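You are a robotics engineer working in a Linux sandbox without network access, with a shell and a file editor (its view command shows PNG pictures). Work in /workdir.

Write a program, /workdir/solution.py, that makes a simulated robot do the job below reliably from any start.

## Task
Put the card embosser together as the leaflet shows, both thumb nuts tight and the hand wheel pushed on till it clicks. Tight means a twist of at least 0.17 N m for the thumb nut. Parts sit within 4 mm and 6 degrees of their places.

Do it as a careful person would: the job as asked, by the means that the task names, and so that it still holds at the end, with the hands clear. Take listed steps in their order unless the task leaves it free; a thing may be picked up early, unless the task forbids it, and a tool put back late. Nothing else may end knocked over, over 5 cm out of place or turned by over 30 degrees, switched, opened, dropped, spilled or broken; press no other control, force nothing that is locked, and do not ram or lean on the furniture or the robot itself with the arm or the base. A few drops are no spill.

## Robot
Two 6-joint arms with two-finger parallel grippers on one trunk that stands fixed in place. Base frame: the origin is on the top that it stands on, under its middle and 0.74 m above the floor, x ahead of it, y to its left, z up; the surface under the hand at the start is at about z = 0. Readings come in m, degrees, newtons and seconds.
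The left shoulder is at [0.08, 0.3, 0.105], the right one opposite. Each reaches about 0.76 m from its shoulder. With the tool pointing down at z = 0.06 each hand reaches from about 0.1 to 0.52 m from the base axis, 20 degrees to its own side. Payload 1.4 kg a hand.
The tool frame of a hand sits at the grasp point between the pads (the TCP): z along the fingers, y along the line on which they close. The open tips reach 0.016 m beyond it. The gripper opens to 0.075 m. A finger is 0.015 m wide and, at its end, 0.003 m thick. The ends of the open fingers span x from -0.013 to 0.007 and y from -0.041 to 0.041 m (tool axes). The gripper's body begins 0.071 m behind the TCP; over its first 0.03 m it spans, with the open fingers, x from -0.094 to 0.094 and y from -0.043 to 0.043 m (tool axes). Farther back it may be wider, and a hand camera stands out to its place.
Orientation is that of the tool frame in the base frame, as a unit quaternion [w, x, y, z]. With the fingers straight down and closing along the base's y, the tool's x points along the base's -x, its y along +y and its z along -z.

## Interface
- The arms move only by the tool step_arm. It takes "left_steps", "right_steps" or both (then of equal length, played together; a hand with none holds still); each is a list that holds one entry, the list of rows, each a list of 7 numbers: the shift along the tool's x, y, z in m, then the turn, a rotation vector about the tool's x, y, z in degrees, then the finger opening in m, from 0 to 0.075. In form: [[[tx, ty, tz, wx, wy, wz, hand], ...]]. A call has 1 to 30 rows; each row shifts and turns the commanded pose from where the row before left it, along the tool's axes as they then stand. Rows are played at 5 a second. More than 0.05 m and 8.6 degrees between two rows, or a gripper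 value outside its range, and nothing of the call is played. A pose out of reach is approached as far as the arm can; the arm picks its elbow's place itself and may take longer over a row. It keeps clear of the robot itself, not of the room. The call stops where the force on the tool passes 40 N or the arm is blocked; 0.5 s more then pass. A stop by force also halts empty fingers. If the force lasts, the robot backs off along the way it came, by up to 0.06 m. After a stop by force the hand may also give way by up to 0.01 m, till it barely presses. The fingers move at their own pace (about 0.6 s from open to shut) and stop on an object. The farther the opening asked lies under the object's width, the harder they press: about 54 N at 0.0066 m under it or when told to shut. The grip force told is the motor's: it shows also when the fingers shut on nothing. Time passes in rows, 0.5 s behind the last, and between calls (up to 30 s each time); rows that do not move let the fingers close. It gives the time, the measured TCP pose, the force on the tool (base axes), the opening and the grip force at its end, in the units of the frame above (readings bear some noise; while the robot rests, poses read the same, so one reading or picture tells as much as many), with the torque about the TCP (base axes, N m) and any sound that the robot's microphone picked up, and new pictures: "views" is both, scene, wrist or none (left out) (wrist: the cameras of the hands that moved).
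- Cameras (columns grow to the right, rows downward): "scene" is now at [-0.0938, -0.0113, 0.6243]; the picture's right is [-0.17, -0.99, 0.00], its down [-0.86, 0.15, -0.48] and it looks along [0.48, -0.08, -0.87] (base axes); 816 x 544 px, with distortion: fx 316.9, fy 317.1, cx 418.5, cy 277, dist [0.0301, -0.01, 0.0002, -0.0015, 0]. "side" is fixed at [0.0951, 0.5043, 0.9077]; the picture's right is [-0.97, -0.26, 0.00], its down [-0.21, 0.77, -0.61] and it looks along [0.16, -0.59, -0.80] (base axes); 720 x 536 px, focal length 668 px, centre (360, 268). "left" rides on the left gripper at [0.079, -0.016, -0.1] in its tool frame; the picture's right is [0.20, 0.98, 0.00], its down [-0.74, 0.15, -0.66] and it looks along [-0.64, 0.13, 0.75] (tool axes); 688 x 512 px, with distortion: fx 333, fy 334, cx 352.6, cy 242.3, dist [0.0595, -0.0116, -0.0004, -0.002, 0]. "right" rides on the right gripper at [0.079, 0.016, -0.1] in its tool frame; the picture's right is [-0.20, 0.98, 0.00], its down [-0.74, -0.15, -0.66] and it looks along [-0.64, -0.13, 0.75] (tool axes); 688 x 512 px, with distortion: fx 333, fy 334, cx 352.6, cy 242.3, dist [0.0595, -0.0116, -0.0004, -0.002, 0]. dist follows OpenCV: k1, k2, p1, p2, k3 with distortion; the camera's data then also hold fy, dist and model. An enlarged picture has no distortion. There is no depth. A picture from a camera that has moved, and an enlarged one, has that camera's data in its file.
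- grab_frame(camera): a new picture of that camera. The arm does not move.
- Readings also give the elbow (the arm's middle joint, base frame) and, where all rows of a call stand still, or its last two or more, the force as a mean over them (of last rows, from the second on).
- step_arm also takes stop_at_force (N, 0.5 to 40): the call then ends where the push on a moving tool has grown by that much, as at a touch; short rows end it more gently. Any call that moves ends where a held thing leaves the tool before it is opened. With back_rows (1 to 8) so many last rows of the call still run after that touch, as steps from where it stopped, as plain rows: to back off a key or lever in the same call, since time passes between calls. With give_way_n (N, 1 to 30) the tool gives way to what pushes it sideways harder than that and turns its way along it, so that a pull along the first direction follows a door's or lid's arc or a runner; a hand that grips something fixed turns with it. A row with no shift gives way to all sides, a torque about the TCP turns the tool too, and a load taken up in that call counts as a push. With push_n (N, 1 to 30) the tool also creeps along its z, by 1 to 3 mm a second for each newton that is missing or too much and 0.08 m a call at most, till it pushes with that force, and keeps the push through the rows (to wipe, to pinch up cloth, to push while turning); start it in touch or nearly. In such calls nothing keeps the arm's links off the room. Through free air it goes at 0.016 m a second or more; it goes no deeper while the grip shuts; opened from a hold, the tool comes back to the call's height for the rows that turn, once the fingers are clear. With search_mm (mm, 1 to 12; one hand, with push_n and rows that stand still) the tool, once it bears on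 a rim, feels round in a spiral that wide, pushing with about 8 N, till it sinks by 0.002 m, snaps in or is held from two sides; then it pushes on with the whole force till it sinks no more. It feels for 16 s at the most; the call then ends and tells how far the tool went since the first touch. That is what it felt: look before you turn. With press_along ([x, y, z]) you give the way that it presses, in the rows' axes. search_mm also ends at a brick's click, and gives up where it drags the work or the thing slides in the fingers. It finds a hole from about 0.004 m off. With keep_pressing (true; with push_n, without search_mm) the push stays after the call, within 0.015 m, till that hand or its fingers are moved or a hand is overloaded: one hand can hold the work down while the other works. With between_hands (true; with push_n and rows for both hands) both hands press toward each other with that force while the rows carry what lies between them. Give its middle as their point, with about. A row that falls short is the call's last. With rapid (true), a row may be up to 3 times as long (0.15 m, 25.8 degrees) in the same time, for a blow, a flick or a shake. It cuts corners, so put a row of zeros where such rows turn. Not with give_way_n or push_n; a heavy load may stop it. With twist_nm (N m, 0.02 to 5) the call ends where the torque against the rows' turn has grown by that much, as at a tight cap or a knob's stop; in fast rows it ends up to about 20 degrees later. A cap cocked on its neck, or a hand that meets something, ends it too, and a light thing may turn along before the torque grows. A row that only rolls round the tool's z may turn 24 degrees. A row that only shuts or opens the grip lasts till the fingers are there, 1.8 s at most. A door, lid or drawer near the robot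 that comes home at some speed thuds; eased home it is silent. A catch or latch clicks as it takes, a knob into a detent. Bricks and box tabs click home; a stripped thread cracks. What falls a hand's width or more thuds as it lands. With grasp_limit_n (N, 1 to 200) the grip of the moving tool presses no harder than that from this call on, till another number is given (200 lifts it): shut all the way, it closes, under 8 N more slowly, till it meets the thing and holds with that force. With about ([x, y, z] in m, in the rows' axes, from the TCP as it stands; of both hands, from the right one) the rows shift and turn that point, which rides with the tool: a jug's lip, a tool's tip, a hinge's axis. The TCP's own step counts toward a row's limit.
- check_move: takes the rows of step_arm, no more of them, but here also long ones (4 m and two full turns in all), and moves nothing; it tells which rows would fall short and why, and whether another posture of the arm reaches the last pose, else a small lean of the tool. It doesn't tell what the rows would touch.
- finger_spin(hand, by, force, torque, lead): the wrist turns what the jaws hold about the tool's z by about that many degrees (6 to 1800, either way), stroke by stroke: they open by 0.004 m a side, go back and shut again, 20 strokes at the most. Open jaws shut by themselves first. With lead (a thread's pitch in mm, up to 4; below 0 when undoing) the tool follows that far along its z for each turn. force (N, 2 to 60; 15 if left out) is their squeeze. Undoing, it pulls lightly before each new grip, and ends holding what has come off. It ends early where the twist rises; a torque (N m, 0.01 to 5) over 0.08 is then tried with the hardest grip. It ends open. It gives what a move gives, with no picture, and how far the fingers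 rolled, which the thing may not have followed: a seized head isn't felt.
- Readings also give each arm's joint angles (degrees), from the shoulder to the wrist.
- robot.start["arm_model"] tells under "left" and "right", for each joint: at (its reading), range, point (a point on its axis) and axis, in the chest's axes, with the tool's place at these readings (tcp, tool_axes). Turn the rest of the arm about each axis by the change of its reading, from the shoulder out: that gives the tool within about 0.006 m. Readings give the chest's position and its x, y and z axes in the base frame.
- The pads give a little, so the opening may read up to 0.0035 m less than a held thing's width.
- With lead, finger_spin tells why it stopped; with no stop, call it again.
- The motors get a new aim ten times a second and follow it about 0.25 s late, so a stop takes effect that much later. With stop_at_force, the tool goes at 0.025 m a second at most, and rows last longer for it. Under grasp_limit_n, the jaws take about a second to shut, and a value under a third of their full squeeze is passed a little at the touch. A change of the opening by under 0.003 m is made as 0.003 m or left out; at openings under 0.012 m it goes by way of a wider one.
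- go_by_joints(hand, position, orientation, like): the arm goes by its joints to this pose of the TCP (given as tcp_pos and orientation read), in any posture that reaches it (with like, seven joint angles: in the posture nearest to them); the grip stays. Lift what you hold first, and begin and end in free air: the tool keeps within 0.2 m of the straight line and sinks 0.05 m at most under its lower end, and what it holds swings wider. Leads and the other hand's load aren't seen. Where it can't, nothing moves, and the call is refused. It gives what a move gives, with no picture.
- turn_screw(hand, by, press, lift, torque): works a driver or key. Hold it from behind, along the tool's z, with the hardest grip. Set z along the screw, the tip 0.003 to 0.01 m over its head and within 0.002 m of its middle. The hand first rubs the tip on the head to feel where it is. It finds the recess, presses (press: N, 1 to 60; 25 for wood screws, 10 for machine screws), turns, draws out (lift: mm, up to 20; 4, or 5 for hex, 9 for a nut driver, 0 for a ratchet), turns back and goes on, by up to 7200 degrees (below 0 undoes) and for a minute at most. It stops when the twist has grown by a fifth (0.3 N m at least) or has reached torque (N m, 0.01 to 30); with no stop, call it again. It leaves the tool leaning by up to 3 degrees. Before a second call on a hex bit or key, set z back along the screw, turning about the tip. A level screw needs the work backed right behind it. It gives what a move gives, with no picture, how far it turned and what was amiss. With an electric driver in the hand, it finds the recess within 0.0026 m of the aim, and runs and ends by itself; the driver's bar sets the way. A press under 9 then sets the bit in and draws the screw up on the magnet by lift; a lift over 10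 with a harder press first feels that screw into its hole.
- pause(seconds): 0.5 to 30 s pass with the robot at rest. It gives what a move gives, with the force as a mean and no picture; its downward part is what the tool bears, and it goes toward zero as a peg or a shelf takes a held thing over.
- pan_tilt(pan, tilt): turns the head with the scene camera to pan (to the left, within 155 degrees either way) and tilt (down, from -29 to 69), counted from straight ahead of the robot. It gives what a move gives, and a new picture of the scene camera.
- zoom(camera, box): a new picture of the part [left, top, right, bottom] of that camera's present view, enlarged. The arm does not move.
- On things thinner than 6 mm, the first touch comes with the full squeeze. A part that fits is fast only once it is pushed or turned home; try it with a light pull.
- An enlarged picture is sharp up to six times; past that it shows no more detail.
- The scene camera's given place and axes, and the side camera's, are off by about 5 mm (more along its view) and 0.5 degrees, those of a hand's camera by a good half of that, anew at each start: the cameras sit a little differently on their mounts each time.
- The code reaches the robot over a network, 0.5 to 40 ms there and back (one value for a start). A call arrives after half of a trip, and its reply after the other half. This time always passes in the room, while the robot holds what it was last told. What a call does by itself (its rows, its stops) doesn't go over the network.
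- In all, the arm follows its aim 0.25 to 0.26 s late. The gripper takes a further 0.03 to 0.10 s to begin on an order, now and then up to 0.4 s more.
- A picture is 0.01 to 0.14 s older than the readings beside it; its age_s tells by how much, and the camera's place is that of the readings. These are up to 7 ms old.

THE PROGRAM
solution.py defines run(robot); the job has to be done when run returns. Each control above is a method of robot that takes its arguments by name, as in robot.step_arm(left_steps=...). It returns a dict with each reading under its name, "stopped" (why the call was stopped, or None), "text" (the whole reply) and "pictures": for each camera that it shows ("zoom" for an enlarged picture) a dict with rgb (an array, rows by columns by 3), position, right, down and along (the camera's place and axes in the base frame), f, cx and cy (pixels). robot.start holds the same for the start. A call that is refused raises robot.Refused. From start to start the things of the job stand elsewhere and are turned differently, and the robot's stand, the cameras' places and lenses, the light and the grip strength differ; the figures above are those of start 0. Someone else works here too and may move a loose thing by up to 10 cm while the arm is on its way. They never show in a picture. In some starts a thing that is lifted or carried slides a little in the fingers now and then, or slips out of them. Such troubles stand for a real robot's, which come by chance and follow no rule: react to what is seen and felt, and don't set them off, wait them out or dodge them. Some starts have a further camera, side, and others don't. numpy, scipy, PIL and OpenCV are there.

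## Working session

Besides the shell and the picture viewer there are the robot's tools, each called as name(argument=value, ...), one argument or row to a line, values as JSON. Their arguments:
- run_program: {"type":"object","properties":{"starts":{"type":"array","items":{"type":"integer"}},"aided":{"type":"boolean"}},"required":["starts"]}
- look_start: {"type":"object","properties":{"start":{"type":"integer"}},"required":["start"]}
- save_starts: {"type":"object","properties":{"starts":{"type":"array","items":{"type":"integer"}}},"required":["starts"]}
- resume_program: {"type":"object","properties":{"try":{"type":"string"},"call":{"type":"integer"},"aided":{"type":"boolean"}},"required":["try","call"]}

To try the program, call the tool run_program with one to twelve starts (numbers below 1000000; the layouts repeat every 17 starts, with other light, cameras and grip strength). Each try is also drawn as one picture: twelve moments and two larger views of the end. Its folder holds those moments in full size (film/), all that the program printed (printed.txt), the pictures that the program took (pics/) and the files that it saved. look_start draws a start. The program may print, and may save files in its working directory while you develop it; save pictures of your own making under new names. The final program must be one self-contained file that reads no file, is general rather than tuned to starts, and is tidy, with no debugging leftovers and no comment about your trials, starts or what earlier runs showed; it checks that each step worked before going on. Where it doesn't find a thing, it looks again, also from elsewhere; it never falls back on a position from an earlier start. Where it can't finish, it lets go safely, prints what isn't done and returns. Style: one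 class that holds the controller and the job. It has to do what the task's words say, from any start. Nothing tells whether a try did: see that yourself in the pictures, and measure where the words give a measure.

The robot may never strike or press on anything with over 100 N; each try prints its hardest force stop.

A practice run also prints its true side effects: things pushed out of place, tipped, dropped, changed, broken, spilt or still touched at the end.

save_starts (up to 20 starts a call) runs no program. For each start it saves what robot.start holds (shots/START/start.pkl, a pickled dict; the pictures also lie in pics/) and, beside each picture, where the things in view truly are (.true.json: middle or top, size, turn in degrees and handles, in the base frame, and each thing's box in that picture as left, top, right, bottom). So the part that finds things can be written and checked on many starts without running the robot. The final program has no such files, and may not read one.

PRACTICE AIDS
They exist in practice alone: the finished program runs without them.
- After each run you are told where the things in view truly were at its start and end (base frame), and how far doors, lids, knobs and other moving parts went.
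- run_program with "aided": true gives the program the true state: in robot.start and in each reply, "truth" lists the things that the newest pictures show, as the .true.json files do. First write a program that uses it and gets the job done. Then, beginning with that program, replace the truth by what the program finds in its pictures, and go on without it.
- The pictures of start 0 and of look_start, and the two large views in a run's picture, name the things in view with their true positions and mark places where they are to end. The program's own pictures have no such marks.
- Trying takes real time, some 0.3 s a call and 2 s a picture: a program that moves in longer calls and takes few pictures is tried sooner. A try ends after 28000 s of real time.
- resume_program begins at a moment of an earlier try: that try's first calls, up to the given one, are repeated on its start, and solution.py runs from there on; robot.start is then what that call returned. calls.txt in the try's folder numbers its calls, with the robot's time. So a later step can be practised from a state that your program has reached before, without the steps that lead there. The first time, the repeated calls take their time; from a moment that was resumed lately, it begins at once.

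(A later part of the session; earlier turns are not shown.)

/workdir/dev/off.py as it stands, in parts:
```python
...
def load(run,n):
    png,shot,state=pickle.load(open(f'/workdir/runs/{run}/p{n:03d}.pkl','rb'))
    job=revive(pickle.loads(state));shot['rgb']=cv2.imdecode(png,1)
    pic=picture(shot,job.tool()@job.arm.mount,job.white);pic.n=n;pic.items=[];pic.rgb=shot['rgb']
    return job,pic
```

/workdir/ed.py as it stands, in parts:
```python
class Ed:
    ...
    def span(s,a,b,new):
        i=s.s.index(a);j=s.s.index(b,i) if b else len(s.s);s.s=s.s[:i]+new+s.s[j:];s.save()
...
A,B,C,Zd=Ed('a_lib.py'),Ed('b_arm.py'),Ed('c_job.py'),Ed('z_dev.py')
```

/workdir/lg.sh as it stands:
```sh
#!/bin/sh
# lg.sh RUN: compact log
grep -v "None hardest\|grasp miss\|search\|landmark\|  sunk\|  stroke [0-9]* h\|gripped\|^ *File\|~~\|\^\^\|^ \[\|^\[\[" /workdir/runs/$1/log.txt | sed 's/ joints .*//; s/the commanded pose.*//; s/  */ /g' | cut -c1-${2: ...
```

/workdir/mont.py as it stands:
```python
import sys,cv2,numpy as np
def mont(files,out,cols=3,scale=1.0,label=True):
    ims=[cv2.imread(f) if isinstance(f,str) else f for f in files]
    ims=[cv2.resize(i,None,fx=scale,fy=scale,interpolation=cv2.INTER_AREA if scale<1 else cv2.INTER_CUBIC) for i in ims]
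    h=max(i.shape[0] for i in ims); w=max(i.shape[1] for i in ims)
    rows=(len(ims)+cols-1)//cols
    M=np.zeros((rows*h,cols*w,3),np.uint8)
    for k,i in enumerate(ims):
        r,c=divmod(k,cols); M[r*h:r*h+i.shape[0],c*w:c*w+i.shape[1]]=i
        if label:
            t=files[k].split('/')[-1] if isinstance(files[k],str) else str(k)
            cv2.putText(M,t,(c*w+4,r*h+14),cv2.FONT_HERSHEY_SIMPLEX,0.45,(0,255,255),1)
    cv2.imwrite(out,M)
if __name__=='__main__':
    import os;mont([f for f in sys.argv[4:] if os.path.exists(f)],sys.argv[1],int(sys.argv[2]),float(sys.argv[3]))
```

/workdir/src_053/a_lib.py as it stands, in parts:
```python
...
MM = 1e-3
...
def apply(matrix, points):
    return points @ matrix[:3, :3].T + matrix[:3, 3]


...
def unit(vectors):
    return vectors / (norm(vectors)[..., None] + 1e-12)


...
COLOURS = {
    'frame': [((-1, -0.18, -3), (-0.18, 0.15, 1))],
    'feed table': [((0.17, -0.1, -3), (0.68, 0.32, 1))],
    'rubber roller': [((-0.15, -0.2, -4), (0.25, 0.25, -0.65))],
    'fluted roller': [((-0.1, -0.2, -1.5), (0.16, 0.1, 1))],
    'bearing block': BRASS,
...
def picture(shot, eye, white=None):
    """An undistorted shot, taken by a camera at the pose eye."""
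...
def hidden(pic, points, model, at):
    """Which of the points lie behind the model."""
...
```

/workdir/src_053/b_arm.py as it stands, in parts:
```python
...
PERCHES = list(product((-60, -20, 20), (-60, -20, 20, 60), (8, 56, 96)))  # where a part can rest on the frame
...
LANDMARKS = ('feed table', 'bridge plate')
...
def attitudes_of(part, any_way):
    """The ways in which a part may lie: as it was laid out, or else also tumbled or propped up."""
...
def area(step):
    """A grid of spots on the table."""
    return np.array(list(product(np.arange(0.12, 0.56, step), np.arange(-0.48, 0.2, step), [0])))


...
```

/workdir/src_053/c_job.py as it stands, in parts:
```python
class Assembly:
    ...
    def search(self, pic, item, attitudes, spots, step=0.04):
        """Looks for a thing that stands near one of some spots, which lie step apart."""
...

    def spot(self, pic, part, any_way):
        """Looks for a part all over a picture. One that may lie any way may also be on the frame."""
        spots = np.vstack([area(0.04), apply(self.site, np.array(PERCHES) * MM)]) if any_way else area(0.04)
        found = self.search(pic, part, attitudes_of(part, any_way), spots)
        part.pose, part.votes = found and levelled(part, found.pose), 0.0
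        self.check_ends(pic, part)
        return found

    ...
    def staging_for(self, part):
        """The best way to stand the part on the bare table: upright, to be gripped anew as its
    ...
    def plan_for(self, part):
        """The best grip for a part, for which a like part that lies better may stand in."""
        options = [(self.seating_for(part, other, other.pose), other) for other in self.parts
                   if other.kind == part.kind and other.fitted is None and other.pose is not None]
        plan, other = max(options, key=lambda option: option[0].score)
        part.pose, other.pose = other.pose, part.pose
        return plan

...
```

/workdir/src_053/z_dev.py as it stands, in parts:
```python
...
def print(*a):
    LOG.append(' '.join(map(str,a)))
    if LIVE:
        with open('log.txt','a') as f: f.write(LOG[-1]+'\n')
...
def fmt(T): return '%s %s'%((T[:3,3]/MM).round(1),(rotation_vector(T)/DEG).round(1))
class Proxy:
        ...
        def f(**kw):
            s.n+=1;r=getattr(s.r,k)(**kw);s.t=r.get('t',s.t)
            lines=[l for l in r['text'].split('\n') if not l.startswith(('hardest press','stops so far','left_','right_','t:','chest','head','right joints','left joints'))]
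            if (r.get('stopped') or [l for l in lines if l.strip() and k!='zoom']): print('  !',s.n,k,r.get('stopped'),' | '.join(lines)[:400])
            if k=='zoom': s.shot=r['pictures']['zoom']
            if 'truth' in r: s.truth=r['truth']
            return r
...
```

View /workdir/runs/053_start177/film.png

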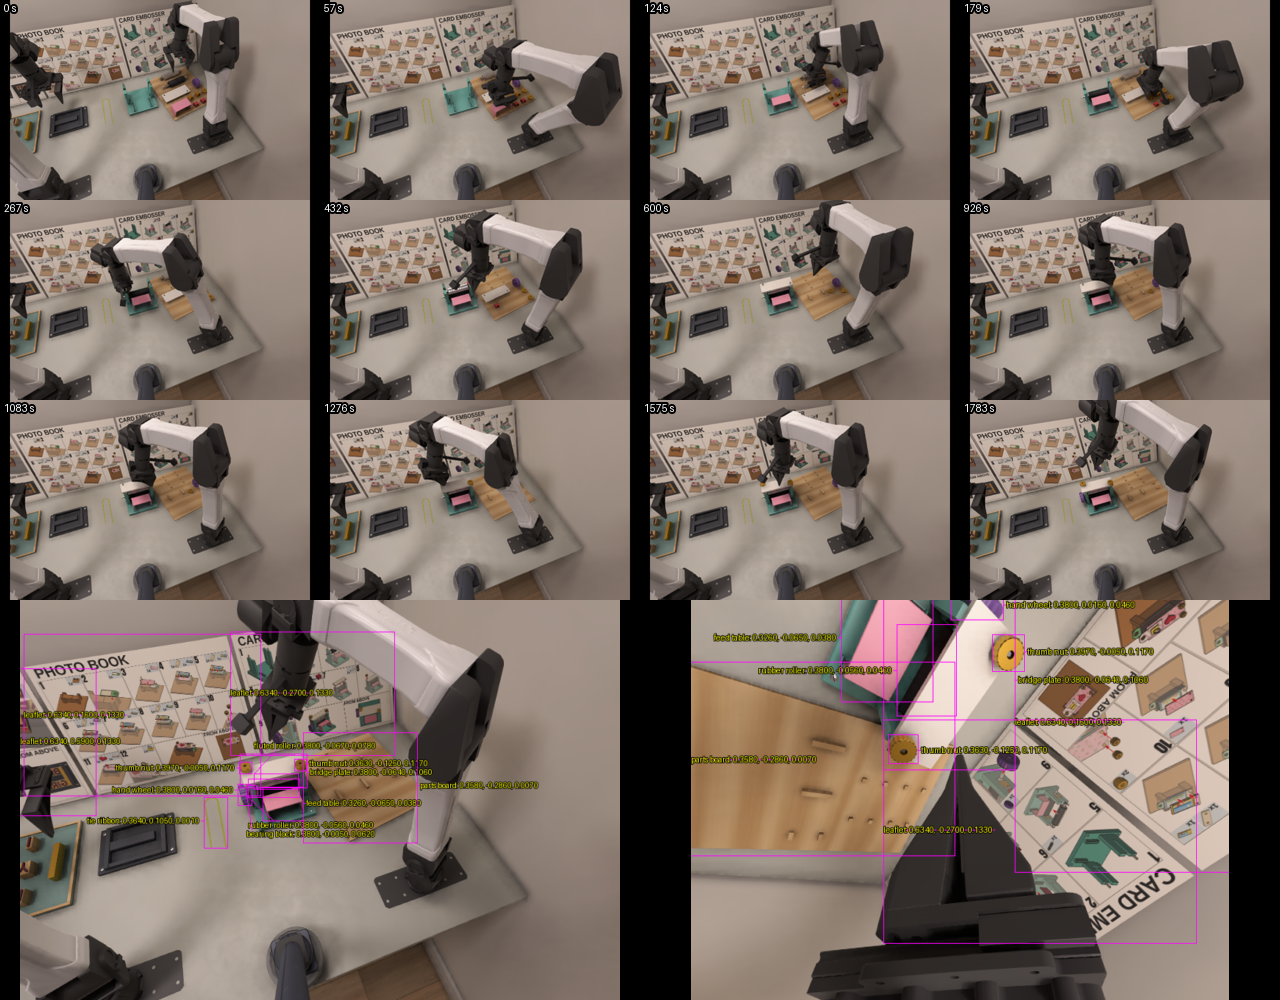

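```bash
cd /workdir && ./lg.sh 053_start173 220 | sed -n '25,400p' | grep -v "NONE\|placed.*None" | head -90; grep -n "search" runs/053_start173/log.txt | grep -v None | tail -20; ls runs/053_start173/o*.jpg | sed 's/.*\/o//;s/.jpg//' | tr '\n' ' '
```

```text
 line up 83 height 4.2 off [-0.95 0.42 0.13]
 line up 85 height 5.1 off [0.32 0.46 0.12]
 line up 87 height 5.6 off [ 0.62 -0.58 0.1 ]
 line up 89 height 4.7 off [-0.34 -0.68 0.09]
 line up 91 height 5.3 off [0.1 0.42 0.11]
 seen in 9.7
 down 1.6 [-0.2, 0.4, -0.4]
 seen down 2.7
 placed 100 ('0.99 0.50', '[ 0.5 -0.4 0.5] [-0.7 0.6 0.8]')
== call 100 t 239 real 288 bearing block
 plan bearing block ease 3.1 [-2.9 0. 26.3] [ 0. -15. 0.] [ 268.1 -314. 2.7] [-0. 0. 9.3]
 DROP 110 bearing block [ -43.2 -175.4 143.6] [-0.2 0.7 7.8]
 ! 111 step_arm None heard: thud
Trouble: dropped on purpose.
== call 115 t 263 real 299 bearing block
Trouble: the bearing block isn't to be found.
== call 146 t 358 real 479 bearing block
Trouble: the bearing block isn't to be found.
== call 178 t 457 real 643 bearing block
Trouble: the bearing block isn't to be found.
== call 209 t 556 real 799 bearing block
 plan bearing block ease -99.0 False [ 249.9 -381.8 16.7] [ 109.3 -16.2 -109.7]
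 stage 1.3 ('[ 240.3 -381.9 31.2] [ -5.6 -2.9 -81.2]', '[ 224.8 -111.7 10.9] [-23.2 87.8 23.2]', '[ 235.9 -111. 24.3] [ 10.5 18.1 -59.7]')
== call 242 t 675 real 937 bearing block
Trouble: the bearing block isn't to be found.
== call 273 t 772 real 1045 bearing block
Trouble: the bearing block isn't to be found.
== call 305 t 875 real 1217 bearing block
 plan bearing block ease -99.0 False [ 337.1 -244. 20. ] [ 83. -92.5 -59.3]
 stage -3.0 ('[ 322.1 -242.4 28.7] [-20.1 -18. 82.4]', '[238.5 -98.2 9.6] [ 87.7 -23.8 -23.8]', '[ 233.5 -106.8 23.8] [ 0. 0. 149.6]')
Trouble: the bearing block is out of reach.
== call 337 t 1005 real 1430 bearing block
Trouble: the bearing block isn't to be found.
== call 368 t 1096 real 1517 bearing block
Trouble: the bearing block isn't to be found.
== call 400 t 1194 real 1604 bearing block
Trouble: the bearing block isn't to be found.
== call 431 t 1289 real 1687 bearing block
Trouble: the bearing block isn't to be found.
== call 462 t 1388 real 1766 bearing block
Trouble: the bearing block isn't to be found.
== call 494 t 1481 real 1843 bearing block
 plan bearing block ease -99.0 False [ 336.7 -247.2 20.6] [ 83.2 -92.1 -60. ]
 stage -3.3 ('[ 321.7 -246.9 29.4] [-15.8 -22.3 83.3]', '[238.5 -98.2 9.6] [ 87.7 -23.8 -23.8]', '[ 234.5 -107.4 23.8] [ 6.5 -1.8 149.5]')
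Trouble: the bearing block is out of reach.
Trouble: the bearing block can't be fitted.
Not fitted: bearing block, fluted roller, pressure block, pressure block, bridge plate, thumb nut, thumb nut, hand wheel.
== call 528 t 1612 real 1964 end
95:   search 140 bearing block 16.2s match 0.83 colour 0.85 share 1.00 [ 272.2 -381.1   17.7] [18.9 89.1 21.5]
117:   search 157 bearing block 14.5s match 0.79 colour 0.80 share 1.00 [ 272.  -380.5   18.5] [18.3 90.  21.6]
121:   search 162 bearing block 16.4s match 0.74 colour 0.75 share 0.65 [ 232.5 -399.    13.5] [   8.3 -122.3 -121.5]
156:   search 203 bearing block 10.4s match 0.87 colour 0.77 share 1.00 [ 283.2 -372.6    9.8] [ 17.2  21.7 -72.9]
178:   search 220 bearing block 11.1s match 0.82 colour 0.82 share 1.00 [ 271.4 -379.3   18.1] [19.2 88.3 21. ]
182:   search 225 bearing block 16.0s match 0.76 colour 0.75 share 0.88 [ 241.9 -381.9   17.9] [ 110.5  -18.4 -110.4]
220:   search 269 bearing block 14.3s match 0.81 colour 0.77 share 1.00 [ 271.1 -380.1   17.7] [20.  88.4 20. ]
240:   search 282 bearing block 14.1s match 0.79 colour 0.85 share 1.00 [ 273.8 -380.6   17.7] [18.6 89.3 21.4]
247:   search 293 bearing block 21.4s match 0.72 colour 0.81 share 0.87 [ 233.8 -388.1    8.1] [   5.   -36.  -160.4]
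274:   search 318 bearing block 14.8s match 0.81 colour 1.00 share 0.57 [ 339.6 -247.    20.8] [ 81.6 -94.8 -60.5]
281:   search 331 bearing block 7.3s match 0.82 colour 0.75 share 1.00 [ 285.7 -377.3    8.2] [  22.3   20.2 -105.4]
305:   search 348 bearing block 7.7s match 0.79 colour 0.77 share 1.00 [ 271.9 -379.3   18.5] [19.1 88.7 21. ]
339:   search 387 bearing block 7.6s match 0.73 colour 0.74 share 0.89 [ 242.4 -382.2   17.3] [ 110.9  -21.1 -112.2]
344:   search 394 bearing block 7.0s match 0.88 colour 0.82 share 1.00 [ 286.3 -376.9    8.8] [25.7  1.3  6.5]
366:   search 411 bearing block 6.5s match 0.85 colour 0.80 share 1.00 [ 271.4 -379.1   18.2] [18.9 88.6 21. ]
403:   search 456 bearing block 6.7s match 0.83 colour 0.75 share 1.00 [ 270.6 -379.7   17.2] [19.1 88.4 21.1]
425:   search 473 bearing block 5.6s match 0.83 colour 0.80 share 1.00 [ 272.6 -379.9   18.1] [19.9 87.8 19.7]
429:   search 478 bearing block 7.2s match 0.73 colour 0.79 share 0.90 [ 231.7 -377.8    8.9] [ 17.8  21.2 -85.8]
458:   search 507 bearing block 2.9s match 0.72 colour 1.00 share 0.55 [ 338.8 -247.9   21. ] [ 83.8 -91.7 -59.3]
465:   search 520 bearing block 7.5s match 0.78 colour 0.80 share 1.00 [ 271.5 -376.8   18.3] [21.4 87.5 18.7]
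004 006 008 010 012 014 017 019 021 024 026 031 034 036 038 042 044 046 049 051 056 059 061 064 068 070 073 075 080 083 085 087 089 091 093 096 100 102 105 107 116 118 120 121 124 126 128 130 132 134 136 138 140 141 143 145 147 149 151 152 155 157 158 160 162 163 165 167 169 171 173 175 177 179 181 183 184 187 189 191 193 195 197 199 201 203 204 206 208 210 212 214 215 218 220 221 223 225 226 228 230 232 234 236 238 240 242 243 245 247 248 251 253 255 257 259 261 263 265 267 269 270 272 274 276 278 279 282 283 285 287 289 291 293 294 296 298 300 302 304 306 308 310 311 314 316 318 319 321 323 325 327 329 331 332 334 336 338 340 342 343 346 348 349 351 353 355 357 359 361 363 365 367 369 371 373 374 377 379 381 383 385 387 388 390 392 394 395 397 399 401 403 405 406 409 411 412 414 416 418 420 422 424 426 428 430 432 434 436 437 440 442 444 446 448 450 452 454 456 457 459 461 463 465 467 468 471 473 474 476 478 479 481 483 485 487 489 491 493 495 497 499 500 503 505 507 508 510 512 514 516 518 520 521 523 525 
```

```bash
cd /workdir && python3 mont.py v/a.png 2 0.9 runs/053_start177/o666.jpg runs/053_start177/o646.jpg runs/053_start173/o141.jpg runs/053_start173/o124.jpg
```

```text
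(no output)
```

View /workdir/v/a.png

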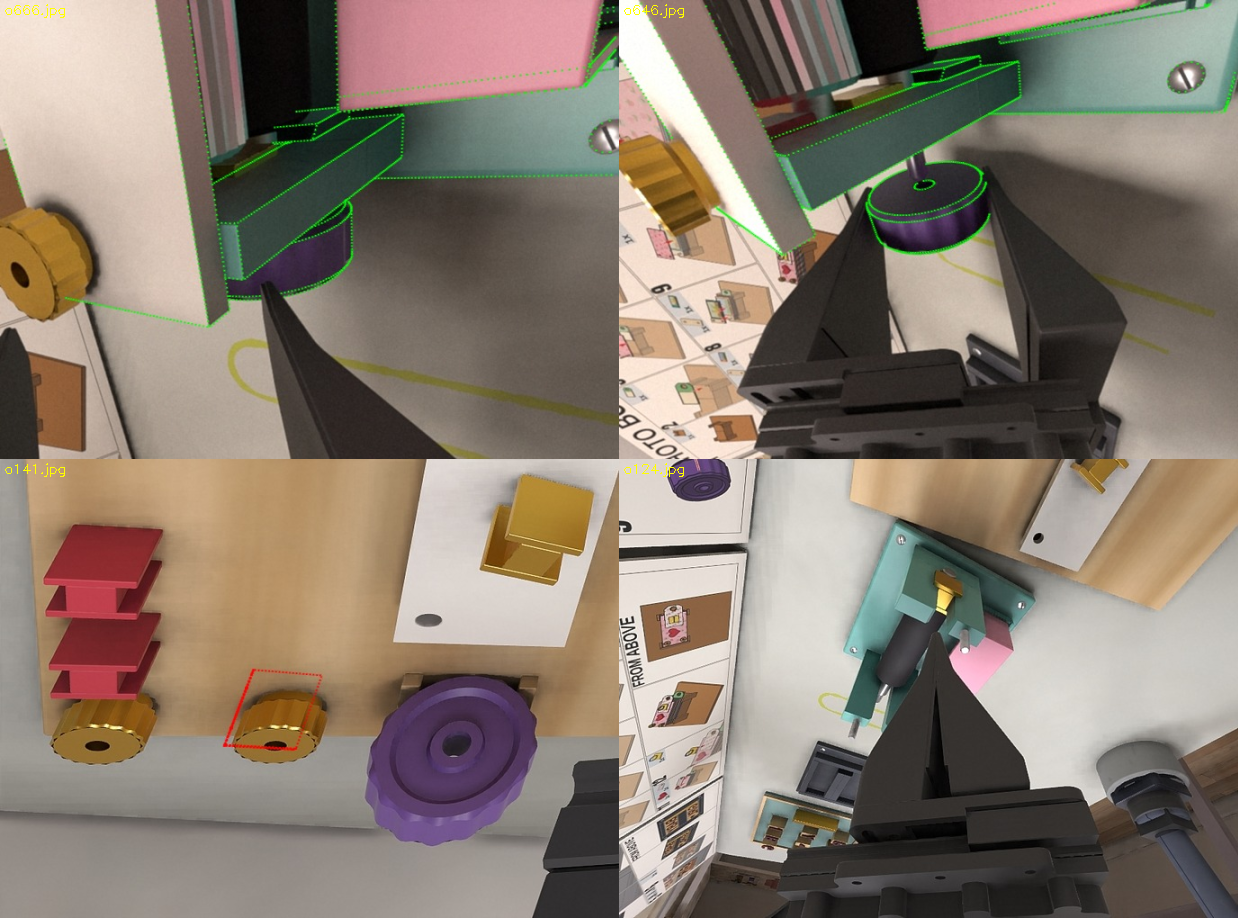

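```bash
cd /workdir && cat dev/off.py dev/t86.py; cat src/a_lib.py | sed -n 1,260p
```

```text
exec(open('/workdir/solution.py').read());exec(open('/workdir/dev/dbg2.py').read());from builtins import print
def load(run,n):
    png,shot,state=pickle.load(open(f'/workdir/runs/{run}/p{n:03d}.pkl','rb'))
    job=revive(pickle.loads(state));shot['rgb']=cv2.imdecode(png,1)
    pic=picture(shot,job.tool()@job.arm.mount,job.white);pic.n=n;pic.items=[];pic.rgb=shot['rgb']
    return job,pic
exec(open('off.py').read())
for run,ns,k in (('052_start154',(507,509,511),9),('051_start145',(118,120),3)):
  for n in ns:
    job,pic=load(run,n);p=job.parts[k];job.look=lambda *a:pic
    job.see_frame(pic)
    p.pose=job.seated(p,KINDS[p.kind].entry-5)
    f=job.see_lying(p,30,8,doubt=True)
    print(n,f and ('%.2f'%f.match,fmt(inverse(job.frame.pose@p.seat)@f.pose),'tilt %.1f'%np.degrees(np.arccos(f.pose[2,2]))))
    if f:
        t=time.time();pl=job.plan_for(p);st=job.staging_for(p) if pl.ease<1 else pl;print('   plan',pl.ease,st.ease,time.time()-t)
"""Puts the card embosser together with the right arm, guided by its wrist camera.

Things are found by fitting the edges of their models to the camera's pictures. A held part
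and the frame are measured in the same picture, so the arm's own errors drop out of each fit.
Poses are 4x4 matrices in metres; model sizes are written in millimetres.
"""
from itertools import islice, product
from types import SimpleNamespace as Record

import cv2
import numpy as np
from numpy.lib.stride_tricks import sliding_window_view
from scipy.optimize import least_squares
from scipy.spatial.transform import Rotation

MM = 1e-3
DEG = np.pi / 180
X, Y, Z = np.eye(3)
STAR = np.array([X, Y, Z, -X, -Y, -Z])


# ---------------------------------------------------------------- rigid motions

def rotation(vector):
    return cv2.Rodrigues(np.asarray(vector, float))[0]


def rotation_vector(matrix):
    return Rotation.from_matrix(matrix[:3, :3]).as_rotvec()


def pose(axes=np.eye(3), place=(0, 0, 0)):
    matrix = np.eye(4)
    matrix[:3, :3], matrix[:3, 3] = axes, place
    return matrix


def shift(*millimetres):
    return pose(place=np.ravel(millimetres) * MM)


def turn(axis, degrees, about=np.zeros(3)):
    axes = rotation(axis * degrees * DEG)
    return pose(axes, about - axes @ about)


def inverse(matrix):
    return pose(matrix[:3, :3].T, -matrix[:3, :3].T @ matrix[:3, 3])


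def apply(matrix, points):
    return points @ matrix[:3, :3].T + matrix[:3, 3]


def difference(new, old):
    """Shift and rotation vector that lead from one pose to another."""
    return np.r_[new[:3, 3] - old[:3, 3], rotation_vector(new[:3, :3] @ old[:3, :3].T)]


def near(one, other, millimetres, degrees):
    step = difference(one, other)
    return norm(step[:3]) < millimetres * MM and norm(step[3:]) < degrees * DEG


def moved(matrix, step):
    return pose(rotation(step[3:]) @ matrix[:3, :3], matrix[:3, 3] + step[:3])


def norm(vectors):
    return np.linalg.norm(vectors, axis=-1)


def unit(vectors):
    return vectors / (norm(vectors)[..., None] + 1e-12)


# ---------------------------------------------------------------- shapes

def solid(corners, faces, smooth=()):
    """A convex piece. Its smooth edges show only where they form the outline."""
    corners = np.asarray(corners, float) * MM
    planes, owners = [], {}
    for index, face in enumerate(faces):
        rim = corners[face] - corners[face[0]]
        normal = unit(np.cross(rim, np.roll(rim, -1, 0)).sum(0) / MM ** 2)
        normal *= np.sign(normal @ (corners[face[0]] - corners.mean(0)))
        planes.append([*normal, -normal @ corners[face[0]]])
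        for ends in zip(face, np.roll(face, -1)):
            owners.setdefault(tuple(sorted(ends)), []).append(normal)
    edges = [(corners[a], corners[b], *sides, (a, b) not in smooth)
             for (a, b), sides in owners.items()]
    middle = corners.mean(0)
    return Record(edges=edges, corners=corners, planes=np.array(planes), middle=middle,
                  radius=norm(corners - middle).max())


def stack(*sections, axis=2, smooth=False):
    """The convex piece through outlines, each given as (points, place on the axis)."""
    n, m = len(sections[0][0]), len(sections)
    corners = [np.roll([*point, at], axis + 1) for outline, at in sections for point in outline]
    faces = [list(range(n)), list(range((m - 1) * n, m * n))]
    faces += [[j + i, j + (i + 1) % n, j + n + (i + 1) % n, j + n + i]
              for j in range(0, (m - 1) * n, n) for i in range(n)]
    return solid(corners, faces, {(i, i + n) for i in range((m - 1) * n)} if smooth else ())


def rectangle(x0, x1, y0, y1):
    return [(x0, y0), (x1, y0), (x1, y1), (x0, y1)]


def circle(radius, at=(0, 0), n=24):
    angles = np.arange(n) * 2 * np.pi / n
    return at + np.c_[np.cos(angles), np.sin(angles)] * radius * 2 / (1 + np.cos(np.pi / n))


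def prism(outline, low, high, axis=2):
    return stack((outline, low), (outline, high), axis=axis)


def box(x0, x1, y0, y1, z0, z1):
    return prism(rectangle(x0, x1, y0, y1), z0, z1)


def lathe(*profile, at=(0, 0), axis=2, n=24):
    return stack(*[(circle(r, at, n), h) for r, h in profile], axis=axis, smooth=True)


def lines(pairs, normal):
    """Edges drawn on a surface, without a body of their own."""
    return Record(planes=None, edges=[(np.multiply(a, MM), np.multiply(b, MM), normal, normal, True)
                                      for a, b in pairs])


def loop(outline, at, side=1, axis=2):
    points = np.array([np.roll([*point, at], axis + 1) for point in outline])
    return lines(zip(points, np.roll(points, -1, 0)), side * np.eye(3)[axis])


def placed(piece, at):
    axes = at[:3, :3]
    edges = [(apply(at, a), apply(at, b), axes @ one, axes @ other, sharp) for a, b, one, other, sharp in piece.edges]
    if piece.planes is None:
        return Record(edges=edges, planes=None)
    return Record(edges=edges, planes=piece.planes @ inverse(at), corners=apply(at, piece.corners),
                  middle=apply(at, piece.middle), radius=piece.radius)


def shape(pieces, spacing=1.0, rough=0.4):
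    """Pieces joined to a model, with points along its edges and inside it. The real edges may
    lie rough mm off them."""
    start, end, one, other, sharp = map(np.array, zip(*[e for p in pieces for e in p.edges]))
    counts = np.maximum(1, norm(end - start) / (spacing * MM)).astype(int)
    edge = np.repeat(np.arange(len(counts)), counts)
    along = np.concatenate([(np.arange(count) + 0.5) / count for count in counts])
    points = start[edge] + along[:, None] * (end - start)[edge]
    solids = [piece for piece in pieces if piece.planes is not None]
    random, inside = np.random.default_rng(0), np.zeros((0, 3))
    if solids:
        sizes = np.array([np.sort(np.ptp(s.corners, axis=0))[1:].prod() for s in solids]) ** 1.5
        inside = np.array([s.middle + 0.7 * (random.choice(s.corners) - s.middle)
                           for s in random.choice(solids, 40, p=sizes / sizes.sum())])
    middle = (points.min(0) + points.max(0)) / 2
    probes = np.vstack([points[::max(1, round(3 / spacing))]] + [piece.middle for piece in solids])
    return Record(points=points, tangents=unit(end - start)[edge], sharp=sharp[edge],
                  sides=np.stack([one[edge], other[edge]]), solids=solids, inside=inside,
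                  probes=probes, middle=middle, radius=norm(points - middle).max(), rough=rough * MM)


def gap_between(first, first_pose, second, second_pose, enough=0.03):
    """How far two shapes stand apart (below zero: overlap), up to enough."""
    least = enough
    for a, a_pose, b, b_pose in ((first, first_pose, second, second_pose),
                                 (second, second_pose, first, first_pose)):
        points = apply(inverse(b_pose) @ a_pose, a.probes)
        points = points[norm(points - b.middle) < b.radius + least]
        for piece in b.solids if len(points) else ():
            near = points[norm(points - piece.middle) < piece.radius + max(least, 0)]
            if len(near):
                least = min(least, (near @ piece.planes[:, :3].T + piece.planes[:, 3]).max(1).min())
    return least


def least_gap(movers, obstacles, enough=0.02):
    """The least gap, up to enough, between two lists of shapes with their poses."""
    for mover in movers:
        for obstacle in obstacles:
            enough = gap_between(*mover, *obstacle, enough)
    return enough


# ---------------------------------------------------------------- models

def frame_pieces():
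    """X leads away from the robot, Y along the rollers to the left, Z up from the table."""
    pieces = [box(-87.6, 51.6, -72.35, 72.35, 0, 11.3)]
    for s in (1, -1):
        pieces += [prism([(12, t * 6.5), (12, t * 30), (100, t * 30), (100, t * 8.5), (96.8, t * 6.5)],
                         s * 54, s * 66, axis=1) for t in (1, -1)]
        pieces += [box(-7.5, 7.5, s * 53.99, s * 66.01, 12, 38),
                   prism([(s * 54, 12), (s * 50.4, 12), (s * 50.4, 33), (s * 54, 36.2)], -14, 14, axis=0),
                   lathe((3, 100), (3, 118.5), (2, 119.5), at=(s * 17, s * 60), n=16),
                   box(-80, -28, s * 36, s * 47, 12, 20),
                   loop(rectangle(-78, -30, s * 38, s * 45), 20)]
        pieces += [loop(circle(3.7, (x, s * 62.7), 16), 13.5) for x in (-78.2, 41.8)]
    return pieces


def block_pieces(height):
    return [box(-11, 11, 6.6, 9.7, 0, height), box(-11, 11, -6.6, -9.7, 0, height),
            box(-6, 6, -6.8, 6.8, 0.01, height - 0.01)]


def part_pieces(kind):
    """Each part in the attitude that it has in the finished embosser."""
    if kind == 'feed table':
        return [box(-22, 22, -43, 43, 45, 48)] + [
            box(-21.99, 21.99, s * 40, s * 43.01, 0, 47.99) for s in (1, -1)]
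    if kind == 'rubber roller':
        return [lathe((16, -48), (16, 48), axis=1, n=32), lathe((6, -70), (6, -48), axis=1),
                lathe((6, 48), (6, 72), axis=1), lathe((4, 72), (4, 87), (2, 90), axis=1)]
    if kind == 'fluted roller':
        return [lathe((12.8, -49.6), (16, -47.8), (16, 47.8), (12.8, 49.6), axis=1, n=32)] + [
            lathe((6, s * 49.6), (6, s * 70), axis=1) for s in (1, -1)]
    if kind == 'bridge plate':
        return [box(-26, 26, -73, 73, 0, 8)] + [loop(circle(4, (s * 17, s * 60), 16), 8) for s in (1, -1)]
    if kind == 'thumb nut':
        return [lathe((12.7, 4), (12.7, 13), n=32), lathe((12, 13), (12, 14), n=32), lathe((9.8, 0), (9.8, 4), n=32),
                loop(circle(3.35, n=16), 14)]
    if kind == 'hand wheel':
        return [lathe((24, -9), (25.6, -7), (25.6, 7), (24, 9), axis=1, n=32)] + [
            loop(circle(4.3), s * 9, s, axis=1) for s in (1, -1)]
    return block_pieces({'bearing block': 20, 'pressure block': 18}[kind])


# What tells a part's left end from its right one: the roller's long stub and the wheel's rings.
MARKS = {'rubber roller': [lathe((4, 73), (4, 87), (2, 90), axis=1)],
         'hand wheel': [loop(circle(radius), 9, axis=1) for radius in (19.8, 7.9)]}


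def hand_pieces(opening):
    """The gripper in tool axes: two fingers, its body and the camera on its stalk."""
    half, pieces = opening / MM / 2, []
    for s in (1, -1):
        tip, knee, root = [(rectangle(back, 7, s * half, s * (half + thick)), z) for back, thick, z in
                           ((-5.5, 2.8, 15.7), (-28.8, 7.5, -11), (-70, 26, -58))]
        pieces += [stack(tip, knee), stack(knee, root), box(-93, -30, s * half, s * (half + 27), -62, -50)]
    return pieces + [box(-94, 15, -44, 44, -100, -58), box(-120, 10, -43, 43, -190, -100),
                     box(10, 70, 4, 28, -135, -105),
                     prism([(-108, 70), (-94, 86), (-108, 98), (-114, 98), (-124, 84)], -2, 35, axis=1)]


def finger_outline(opening):
    """The stretches of the fingers' edges that the wrist camera sees against the room."""
    pairs = []
    for s in (1, -1):
        tip_out, knee, root, tip_in, heel, back = [
            np.array([x, s * (opening / MM / 2 + y), z]) for x, y, z in
            ((7, 2.77, 15.7), (7, 7.5, -11), (7, 24.6, -52), (7, 0, 15.7), (-5.5, -0.3, 15.7),
             (-64.6, 2.7, -52))]
        pairs += [(a + u * (b - a), a + v * (b - a)) for a, b, u, v in (
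```

```bash
cd /workdir && cat src/a_lib.py | sed -n 260,504p; cat mk.sh ed.py
```

```text
        pairs += [(a + u * (b - a), a + v * (b - a)) for a, b, u, v in (
            (tip_out, knee, 0.05, 0.95), (knee, root, 0.05, 0.6), (tip_in, tip_out, 0.3, 0.7),
            (tip_in, heel, 0.15, 0.85), (heel, back, 0.04, 0.6))]
    return shape([lines(pairs, X)], 0.7)


# Bounds of log(red / green), log(blue / green) and log(brightness), against the table's grey.
BRASS = [((0.1, -4, -3), (0.68, -0.5, 1)), ((-0.07, -4, 0), (0.11, -0.2, 1))]  # plain and glaring
COLOURS = {
    'frame': [((-1, -0.18, -3), (-0.18, 0.15, 1))],
    'feed table': [((0.17, -0.1, -3), (0.68, 0.32, 1))],
    'rubber roller': [((-0.15, -0.2, -4), (0.25, 0.25, -0.65))],
    'fluted roller': [((-0.1, -0.2, -1.5), (0.16, 0.1, 1))],
    'bearing block': BRASS,
    'pressure block': [((0.62, -0.35, -3), (2, 0.4, 1))],
    'bridge plate': [((-0.14, -0.1, -0.4), (0.1, 0.12, 1))],
    'thumb nut': BRASS,
    'hand wheel': [((-0.02, 0.2, -3), (0.6, 1.2, 1))],
}


# ---------------------------------------------------------------- pictures

def picture(shot, eye, white=None):
    """An undistorted shot, taken by a camera at the pose eye."""
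    image = cv2.GaussianBlur(shot['rgb'].astype(np.float32), (0, 0), 0.8)
    tone = np.log(np.dstack([(image[..., [0, 2]] + 3) / (image[..., 1:2] + 3), image.mean(2) + 3]))
    if white is None:
        grey = (image.min(2) > 70) & (image.max(2) < 250) & (np.abs(tone[..., :2]).max(2) < 0.25)
        white = np.median(tone[grey], axis=0) if grey.any() else np.array([0, 0, 5.1])
    return Record(image=image, tone=tone - white, white=white, eye=eye, f=shot['f'], maps={},
                  centre=np.array([shot['cx'], shot['cy']]) - 0.5, size=np.array(image.shape[1::-1]))


def project(pic, points):
    local = apply(inverse(pic.eye), points)
    return local[..., :2] / np.maximum(local[..., 2:], 0.01) * pic.f + pic.centre


def ray(pic, pixel):
    return pic.eye[:3, :3] @ np.r_[(pixel - pic.centre) / pic.f, 1]


def in_picture(pic, pixels):
    return ((pixels > 3) & (pixels < pic.size - 4)).all(-1)


def hidden(pic, points, model, at):
    """Which of the points lie behind the model."""
    back = inverse(at)
    eye = apply(back, pic.eye[:3, 3])
    rays = apply(back, points) - eye
    lengths, rays = norm(rays), unit(rays)
    behind = np.zeros(len(points), bool)
    for piece in model.solids:
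        offset = piece.middle - eye
        reach = rays @ offset
        near = np.flatnonzero(~behind & (offset @ offset - reach ** 2 < piece.radius ** 2)
                              & (reach - piece.radius < lengths))
        if len(near):
            slope = rays[near] @ piece.planes[:, :3].T
            slope[np.abs(slope) < 1e-9] = 1e-9
            cut = -(piece.planes[:, :3] @ eye + piece.planes[:, 3] + 0.05 * MM) / slope
            enter, leave = np.where(slope < 0, cut, 0).max(1), np.where(slope > 0, cut, 9).min(1)
            behind[near] = (0 < enter) & (enter < leave) & (enter < lengths[near])
    return behind


def visible(pic, model, at, blockers=()):
    """The model's edge points that show, and their share of those that face the camera."""
    facing = (model.sides * (apply(inverse(at), pic.eye[:3, 3]) - model.points)).sum(2) > 0
    shown = np.flatnonzero(np.where(model.sharp, facing.any(0), facing[0] != facing[1]))
    shown = shown[~hidden(pic, apply(at, model.points[shown]), model, at)]
    total = len(shown)
    shown = shown[in_picture(pic, project(pic, apply(at, model.points[shown])))]
    for blocker in blockers:
        shown = shown[~hidden(pic, apply(at, model.points[shown]), *blocker)]
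    return shown, len(shown) / max(total, 1)


def edge_pixels(pic, model, at, shown):
    """Where edge points fall in the picture, and the edges' normals there."""
    pixels = project(pic, apply(at, model.points[shown]))
    along = unit(project(pic, apply(at, model.points[shown] + 1e-4 * model.tangents[shown])) - pixels)
    return pixels, along[:, ::-1] * (-1, 1)


def edge_motion(pic, model, at, shown, normals):
    """How far edge points move along their normals as the model shifts and turns about its middle."""
    points = apply(at, model.points[shown])
    local = apply(inverse(pic.eye), points)
    pull = np.c_[normals, -(normals * local[:, :2]).sum(1) / local[:, 2]] * pic.f / local[:, 2:]
    pull = pull @ pic.eye[:3, :3].T
    return np.c_[pull, np.cross(points - apply(at, model.middle), pull)]


def edges_across(pic, pixels, normals, reach, count=4):
    """Offsets and strengths of the strongest edges across each point."""
    steps = np.arange(-reach - 2.0, reach + 3)
    profile = 0
    for side in (-2, 0, 2):
        spots = (pixels + side * normals[:, ::-1] * (1, -1))[:, None] + steps[:, None] * normals[:, None]
        profile += cv2.remap(pic.image, spots.astype(np.float32), None, cv2.INTER_LINEAR,
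                             borderMode=cv2.BORDER_REPLICATE) / 3
    slope = norm(profile[:, 2:] - profile[:, :-2]) / 2
    before, here, after = slope[:, :-2], slope[:, 1:-1], slope[:, 2:]
    strength = here * 8 / np.sqrt(profile[:, 2:-2].mean(2) + 4)
    strength[(here < before) | (here <= after) | (strength < 2)] = 0
    offsets = steps[2:-2] + 0.5 * (before - after) / np.minimum(before - 2 * here + after, -1e-6)
    best = np.argsort(-strength, axis=1)[:, :count]
    return np.take_along_axis(offsets, best, 1), np.take_along_axis(strength, best, 1)


def belief(millimetres, degrees, axes=np.eye(3)):
    """How firmly a fit keeps to its expected pose, from the errors expected along the axes."""
    spread = np.r_[np.broadcast_to(millimetres, 3) * MM, np.broadcast_to(degrees, 3) * DEG]
    both = np.kron(np.eye(2), axes[:3, :3])
    return both @ np.diag(spread ** -2.0) @ both.T


def fit(pic, model, at, firmness, blockers=(), expected=None, widths=(6, 4, 2.5, 1.5, 1)):
    """Draws the model onto the picture's edges. Gives its pose, the share of its edges that
    shows, the share of those that match, and by how many the matching points outweigh the rest."""
    middle = pose(place=model.middle)
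    expected = (at if expected is None else expected) @ middle
    for width in widths:
        shown, share = visible(pic, model, at, blockers)
        if len(shown) < 12:
            return Record(pose=at, share=share, match=0.0, evidence=0)
        start, normals = edge_pixels(pic, model, at, shown)
        offsets, strengths = edges_across(pic, start, normals, int(2.5 * width + 2))
        rows = np.arange(len(shown))
        for _ in range(5):
            points = apply(at, model.points[shown])
            misses = offsets - ((project(pic, points) - start) * normals).sum(1)[:, None]
            weights = np.minimum(strengths / 8, 1) / (1 + (misses / width) ** 2) ** 2
            best = weights.argmax(1)
            miss, weight = misses[rows, best], weights[rows, best] / (10 * max(width / 2, 0.7) ** 2)
            jacobian = edge_motion(pic, model, at, shown, normals)
            step = np.linalg.solve(jacobian.T @ (jacobian * weight[:, None]) + firmness,
                                   jacobian.T @ (weight * miss) + firmness @ difference(expected, at @ middle))
            at = moved(at @ middle, step) @ inverse(middle)
    depth = apply(inverse(pic.eye), points)[:, 2].mean()
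    found = (np.abs(miss) < max(1.5, model.rough * pic.f / depth)) & (weight > 0)
    off = difference(expected, at @ middle)
    return Record(pose=at, share=share, match=found.mean(),
                  evidence=found.sum() - 1.5 * (~found).sum() - min(5 * off @ firmness @ off, 0.3 * len(found)))


def refit(pic, model, found, firmness, blockers, expected):
    """A fit can stick with some edges on the wrong lines. This lets many nearby poses settle
    in a quick, linear way, and fits again from the best if more edges match there."""
    if not 0.45 < found.match < 0.95:
        return found
    middle = pose(place=model.middle)
    shown, _ = visible(pic, model, found.pose, blockers)
    shown = shown[::len(shown) // 200 + 1]
    pixels, normals = edge_pixels(pic, model, found.pose, shown)
    offsets, strengths = edges_across(pic, pixels, normals, 30, 6)
    offsets[strengths == 0] = 999
    motion = edge_motion(pic, model, found.pose, shown, normals)
    spread = 3 * np.linalg.inv(firmness + motion.T @ motion / len(motion) / 5 ** 2)
    steps = np.random.default_rng(0).multivariate_normal(np.zeros(6), spread, 150, method='eigh')
    steps[0] = 0
    pull = firmness @ difference(expected @ middle, found.pose @ middle)
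    for width in (5, 4, 3, 2.5, 2, 1.5, 1.5):
        misses = offsets - (steps @ motion.T)[..., None]
        miss = np.take_along_axis(misses, np.abs(misses).argmin(2)[..., None], 2)[..., 0]
        weight = 1 / (1 + (miss / width) ** 2) ** 2
        weighed = motion.T * weight[:, None] / width ** 2
        steps += np.linalg.solve(weighed @ motion + firmness, weighed @ miss[..., None]
                                 + (pull - steps @ firmness)[..., None])[..., 0]
    scores = weight.mean(1)
    if scores.max() < scores[0] + 0.015:
        return found
    start = moved(found.pose @ middle, steps[scores.argmax()]) @ inverse(middle)
    other = fit(pic, model, start, firmness, blockers, expected, (2.5, 1.5, 1))
    if other.match > found.match + 0.015 and other.evidence > found.evidence:
        return refit(pic, model, other, firmness, blockers, expected)
    return found


def surer(first, second):
    """The first of two fits, unless the second has far more to show for it."""
    return second if second and (not first or second.evidence > first.evidence + abs(first.evidence) / 4) else first


def painted(pic, kind):
    """Which pixels have the colour of that kind of thing."""
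    if kind not in pic.maps:
        within = [((pic.tone > low) & (pic.tone < high)).all(2) for low, high in COLOURS[kind]]
        pic.maps[kind] = np.any(within, 0).astype(np.float32)
    return pic.maps[kind]


def colour_share(pic, kind, model, at, blockers=()):
    points = apply(at, model.inside)
    for blocker in blockers:
        points = points[~hidden(pic, points, *blocker)]
    pixels = project(pic, points)
    columns, rows = np.round(pixels[in_picture(pic, pixels)]).astype(int).T
    return painted(pic, kind)[rows, columns].mean() if len(rows) else 0.0


def windows(pic, kind, level, half):
    """Shrunk maps of edges in eight directions and of the kind's colour, as sliding windows."""
    def shrunk(image):
        return cv2.resize(image, None, fx=1 / level, fy=1 / level, interpolation=cv2.INTER_AREA)

    if (kind, level, half) not in pic.maps:
        small = shrunk(np.sqrt(pic.image + 4) * 2)
        gx, gy = cv2.Sobel(small, -1, 1, 0), cv2.Sobel(small, -1, 0, 1)
        xx, xy, yy = (gx * gx).sum(2), (gx * gy).sum(2), (gy * gy).sum(2)
        maps = [np.clip((np.cos(a) * (xx - yy) + 2 * np.sin(a) * xy) / (xx + yy + 9), 0, 1) ** 2
                * np.minimum((xx + yy) / 100, 1) ** 0.25 for a in np.arange(8) * np.pi / 4]
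        maps.append(shrunk(painted(pic, kind)) if kind else np.ones_like(xx))
        maps = np.pad(np.float32(maps), ((0, 0), (half, half + 2), (half, half + 2)))
        pic.maps[kind, level, half] = sliding_window_view(maps, (2 * half + 1,) * 2, axis=(1, 2))
    return pic.maps[kind, level, half]


def slide(pic, kind, model, at, reach, blockers=(), level=2, across=Z):
    """The best shift of the model by up to reach pixels, square to across, and its score."""
    shown, share = visible(pic, model, at, blockers)
    inside = project(pic, apply(at, model.inside))
    inside = inside[in_picture(pic, inside)]
    if len(shown) < 12 or (kind and not len(inside)):
        return Record(pose=at, score=0.0, share=0.0)
    pixels, normals = edge_pixels(pic, model, at, shown[::max(1, len(shown) // 200)])
    half = int(reach / level) + 1
    maps = windows(pic, kind, level, half)
    direction = np.round(np.arctan2(normals[:, 1], normals[:, 0]) * 8 / np.pi).astype(int) % 8
    weight = (np.bincount(direction, minlength=8) + 8.0)[direction] ** -0.5
    columns, rows = ((pixels + 0.5) // level).astype(int).T
    score = np.tensordot(weight / weight.sum(), maps[direction, rows, columns], 1)
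    if kind:
        columns, rows = ((inside + 0.5) // level).astype(int).T
        score *= 0.25 + 0.75 * maps[8, rows, columns].mean(0)
    steps = np.linspace(-1, 1, 2 * half + 1)
    score *= 1 - 0.05 * (steps[:, None] ** 2 + steps ** 2)
    row, column = np.unravel_index(score.argmax(), score.shape)
    spot, eye = apply(at, model.points[shown]).mean(0), pic.eye[:3, 3]
    way = ray(pic, project(pic, spot) + level * (np.array([column, row]) - half))
    step = eye + way * ((spot - eye) @ across) / (way @ across) - spot
    return Record(pose=pose(place=step) @ at, score=score[row, column], share=share)
#!/bin/sh
# mk.sh [extra.py]: development build; mk.sh final: the program alone
cd /workdir/src
if [ "$1" = final ]; then cat a_lib.py b_arm.py c_job.py | grep -v '#DEV$' > ../solution.py; else cat a_lib.py b_arm.py c_job.py z_dev.py $1 > ../solution.py; fi
python3 -m py_compile ../solution.py
class Ed:
    def __init__(s,p): s.p='/workdir/src/'+p;s.s=open(s.p).read()
    def sub(s,a,b):
        assert a in s.s,a
        s.s=s.s.replace(a,b);s.save()
    def span(s,a,b,new):
        i=s.s.index(a);j=s.s.index(b,i) if b else len(s.s);s.s=s.s[:i]+new+s.s[j:];s.save()
    def save(s): open(s.p,'w').write(s.s)
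A,B,C,Zd=Ed('a_lib.py'),Ed('b_arm.py'),Ed('c_job.py'),Ed('z_dev.py')
```

```bash
cd /workdir && cat > /tmp/e.py <<'E'
from ed import *
C.span('    def spot(self, pic, part, any_way):','        found = self.search(pic, part, attitudes_of(part, any_way), spots)','''    def perches(self):
        """Spots on the frame and on the flat parts, where a dropped part can come to rest."""
        tops = [np.r_[apply(part.pose, Y * y)[:2], apply(part.pose, part.coarse.probes)[:, 2].max() - 0.004]
                for part in self.parts if part.kind in LANDMARKS and part.pose is not None for y in (-0.05, 0, 0.05)]
        return np.vstack([apply(self.site, np.array(PERCHES) * MM), *tops])

    def spot(self, pic, part, any_way):
        """Looks for a part all over a picture. One that may lie any way may also lie on something."""
        spots = np.vstack([area(0.04), self.perches()]) if any_way else area(0.04)
''')
E
python3 /tmp/e.py && ./mk.sh /workdir/dev/x61.py && cat > dev/t87.py <<'E'
exec(open('off.py').read())
for n in (124,126,128,130,132,134,136,138,140,141,143,145,220):
    job,pic=load('053_start173',n);p=job.parts[3];p.pose=None
    t=time.time();f=job.spot(pic,p,True)
    print(n,'%.0fs'%(time.time()-t),f and ('%.2f ev %.0f'%(f.match,f.evidence),fmt(f.pose)))
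    if f:
        behind = apply(f.pose, p.model.inside);behind += unit(behind - pic.eye[:3, 3]) * 0.025
        print('   ',[round(hidden(pic, behind, o.coarse, o.pose).mean(),2) for o in job.parts if o is not p and o.pose is not None and COLOURS[o.kind]==COLOURS[p.kind]])
        pl=job.plan_for(p);st=job.staging_for(p) if pl.ease<1 else pl;print('   plan',pl.ease,st.ease)
print([(o.kind,fmt(o.pose)) for o in job.parts if o.pose is not None])
E
cd dev && python3 t87.py
```

```text
   search 124 bearing block 3.2s None
124 3s None
   search 126 bearing block 2.8s match 1.00 colour 0.90 share 0.86 [ 325.  -244.2   19.1] [  0.3   0.4 172.3]
126 3s ('1.00 ev 219', '[ 325.  -244.2   19.1] [  0.3   0.4 172.3]')
    [np.float64(0.0), np.float64(0.0), np.float64(0.0)]
   plan 3.1391080483118836 3.1391080483118836
   search 128 bearing block 6.7s match 0.78 colour 0.85 share 0.54 [ 314.1 -239.3   30. ] [ 7.8 89.7 -7.8]
128 7s ('0.78 ev 70', '[ 314.1 -239.3   30. ] [ 7.8 89.7 -7.8]')
    [np.float64(0.0), np.float64(0.0), np.float64(0.0)]
   plan -99.0 2.8
   search 130 bearing block 2.8s None
130 3s None
   search 132 bearing block 5.2s match 0.94 colour 1.00 share 1.00 [ 324.4 -245.5   19.6] [ 0.5 -0.3 -7.5]
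132 5s ('0.94 ev 254', '[ 324.4 -245.5   19.6] [ 0.5 -0.3 -7.5]')
    [np.float64(0.0), np.float64(0.0), np.float64(0.0)]
   plan 3.1391080483118836 3.1391080483118836
   search 134 bearing block 0.5s None
134 1s None
   search 136 bearing block 2.8s match 0.91 colour 0.93 share 1.00 [ 331.2 -246.9   37.2] [ 82.9 -91.4 -60.3]
136 3s ('0.91 ev 207', '[ 331.2 -246.9   37.2] [ 82.9 -91.4 -60.3]')
    [np.float64(0.0), np.float64(0.0), np.float64(0.0)]
   plan -99.0 2.8
   search 138 bearing block 3.9s None
138 4s None
   search 140 bearing block 5.7s match 0.93 colour 0.94 share 0.62 [ 313.8 -237.5   30.7] [ 4.6 89.4 -4.5]
140 6s ('0.93 ev 144', '[ 313.8 -237.5   30.7] [ 4.6 89.4 -4.5]')
    [np.float64(0.0), np.float64(0.0), np.float64(0.0)]
   plan -99.0 2.8
   search 141 bearing block 3.8s match 0.79 colour 0.71 share 0.55 [ 313.3 -244.5   30.1] [-4.2 89.8  4.4]
141 4s ('0.79 ev 72', '[ 313.3 -244.5   30.1] [-4.2 89.8  4.4]')
    [np.float64(0.0), np.float64(0.0), np.float64(0.0)]
   plan -99.0 2.8
   search 143 bearing block 0.8s None
143 1s None
   search 145 bearing block 3.2s match 0.96 colour 0.80 share 0.57 [ 314.8 -237.6   32.8] [-13.1  93.8  51. ]
145 3s ('0.96 ev 141', '[ 314.8 -237.6   32.8] [-13.1  93.8  51. ]')
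    [np.float64(0.0), np.float64(0.0), np.float64(0.0)]
   plan -99.0 2.1177280567017203
   search 220 bearing block 6.7s match 0.88 colour 1.00 share 0.74 [ 333.7 -239.5   29.8] [-124.4    8.1  122.6]
220 7s ('0.88 ev 146', '[ 333.7 -239.5   29.8] [-124.4    8.1  122.6]')
    [np.float64(0.0), np.float64(0.0), np.float64(0.0)]
   plan -99.0 2.8
[('feed table', '[324.9 -71.7  11.3] [-0.1  0.  -0.6]'), ('rubber roller', '[379.1 -71.5  43.3] [-0.  10.  -0.5]'), ('bearing block', '[ 378.6 -131.4   49.3] [-0.1  0.  -0.5]'), ('bearing block', '[ 333.7 -239.5   29.8] [-123.4    8.   123.4]'), ('fluted roller', '[ 453.9 -276.7   18.3] [ 0.  -0.   9.5]'), ('pressure block', '[ 228.4 -366.4    2.8] [-0.   0.   7.9]'), ('pressure block', '[ 221.2 -321.7    2.5] [-0.   0.   9.9]'), ('bridge plate', '[ 317.7 -252.5   11.5] [-0.  0.  9.]'), ('thumb nut', '[ 284.3 -403.7    3.7] [-0. -0. -0.]'), ('thumb nut', '[ 235.3 -410.6    4.9] [-0. -0. -0.]'), ('hand wheel', '[ 338.5 -379.9   30.2] [ 0.  -0.   9.5]')]
```

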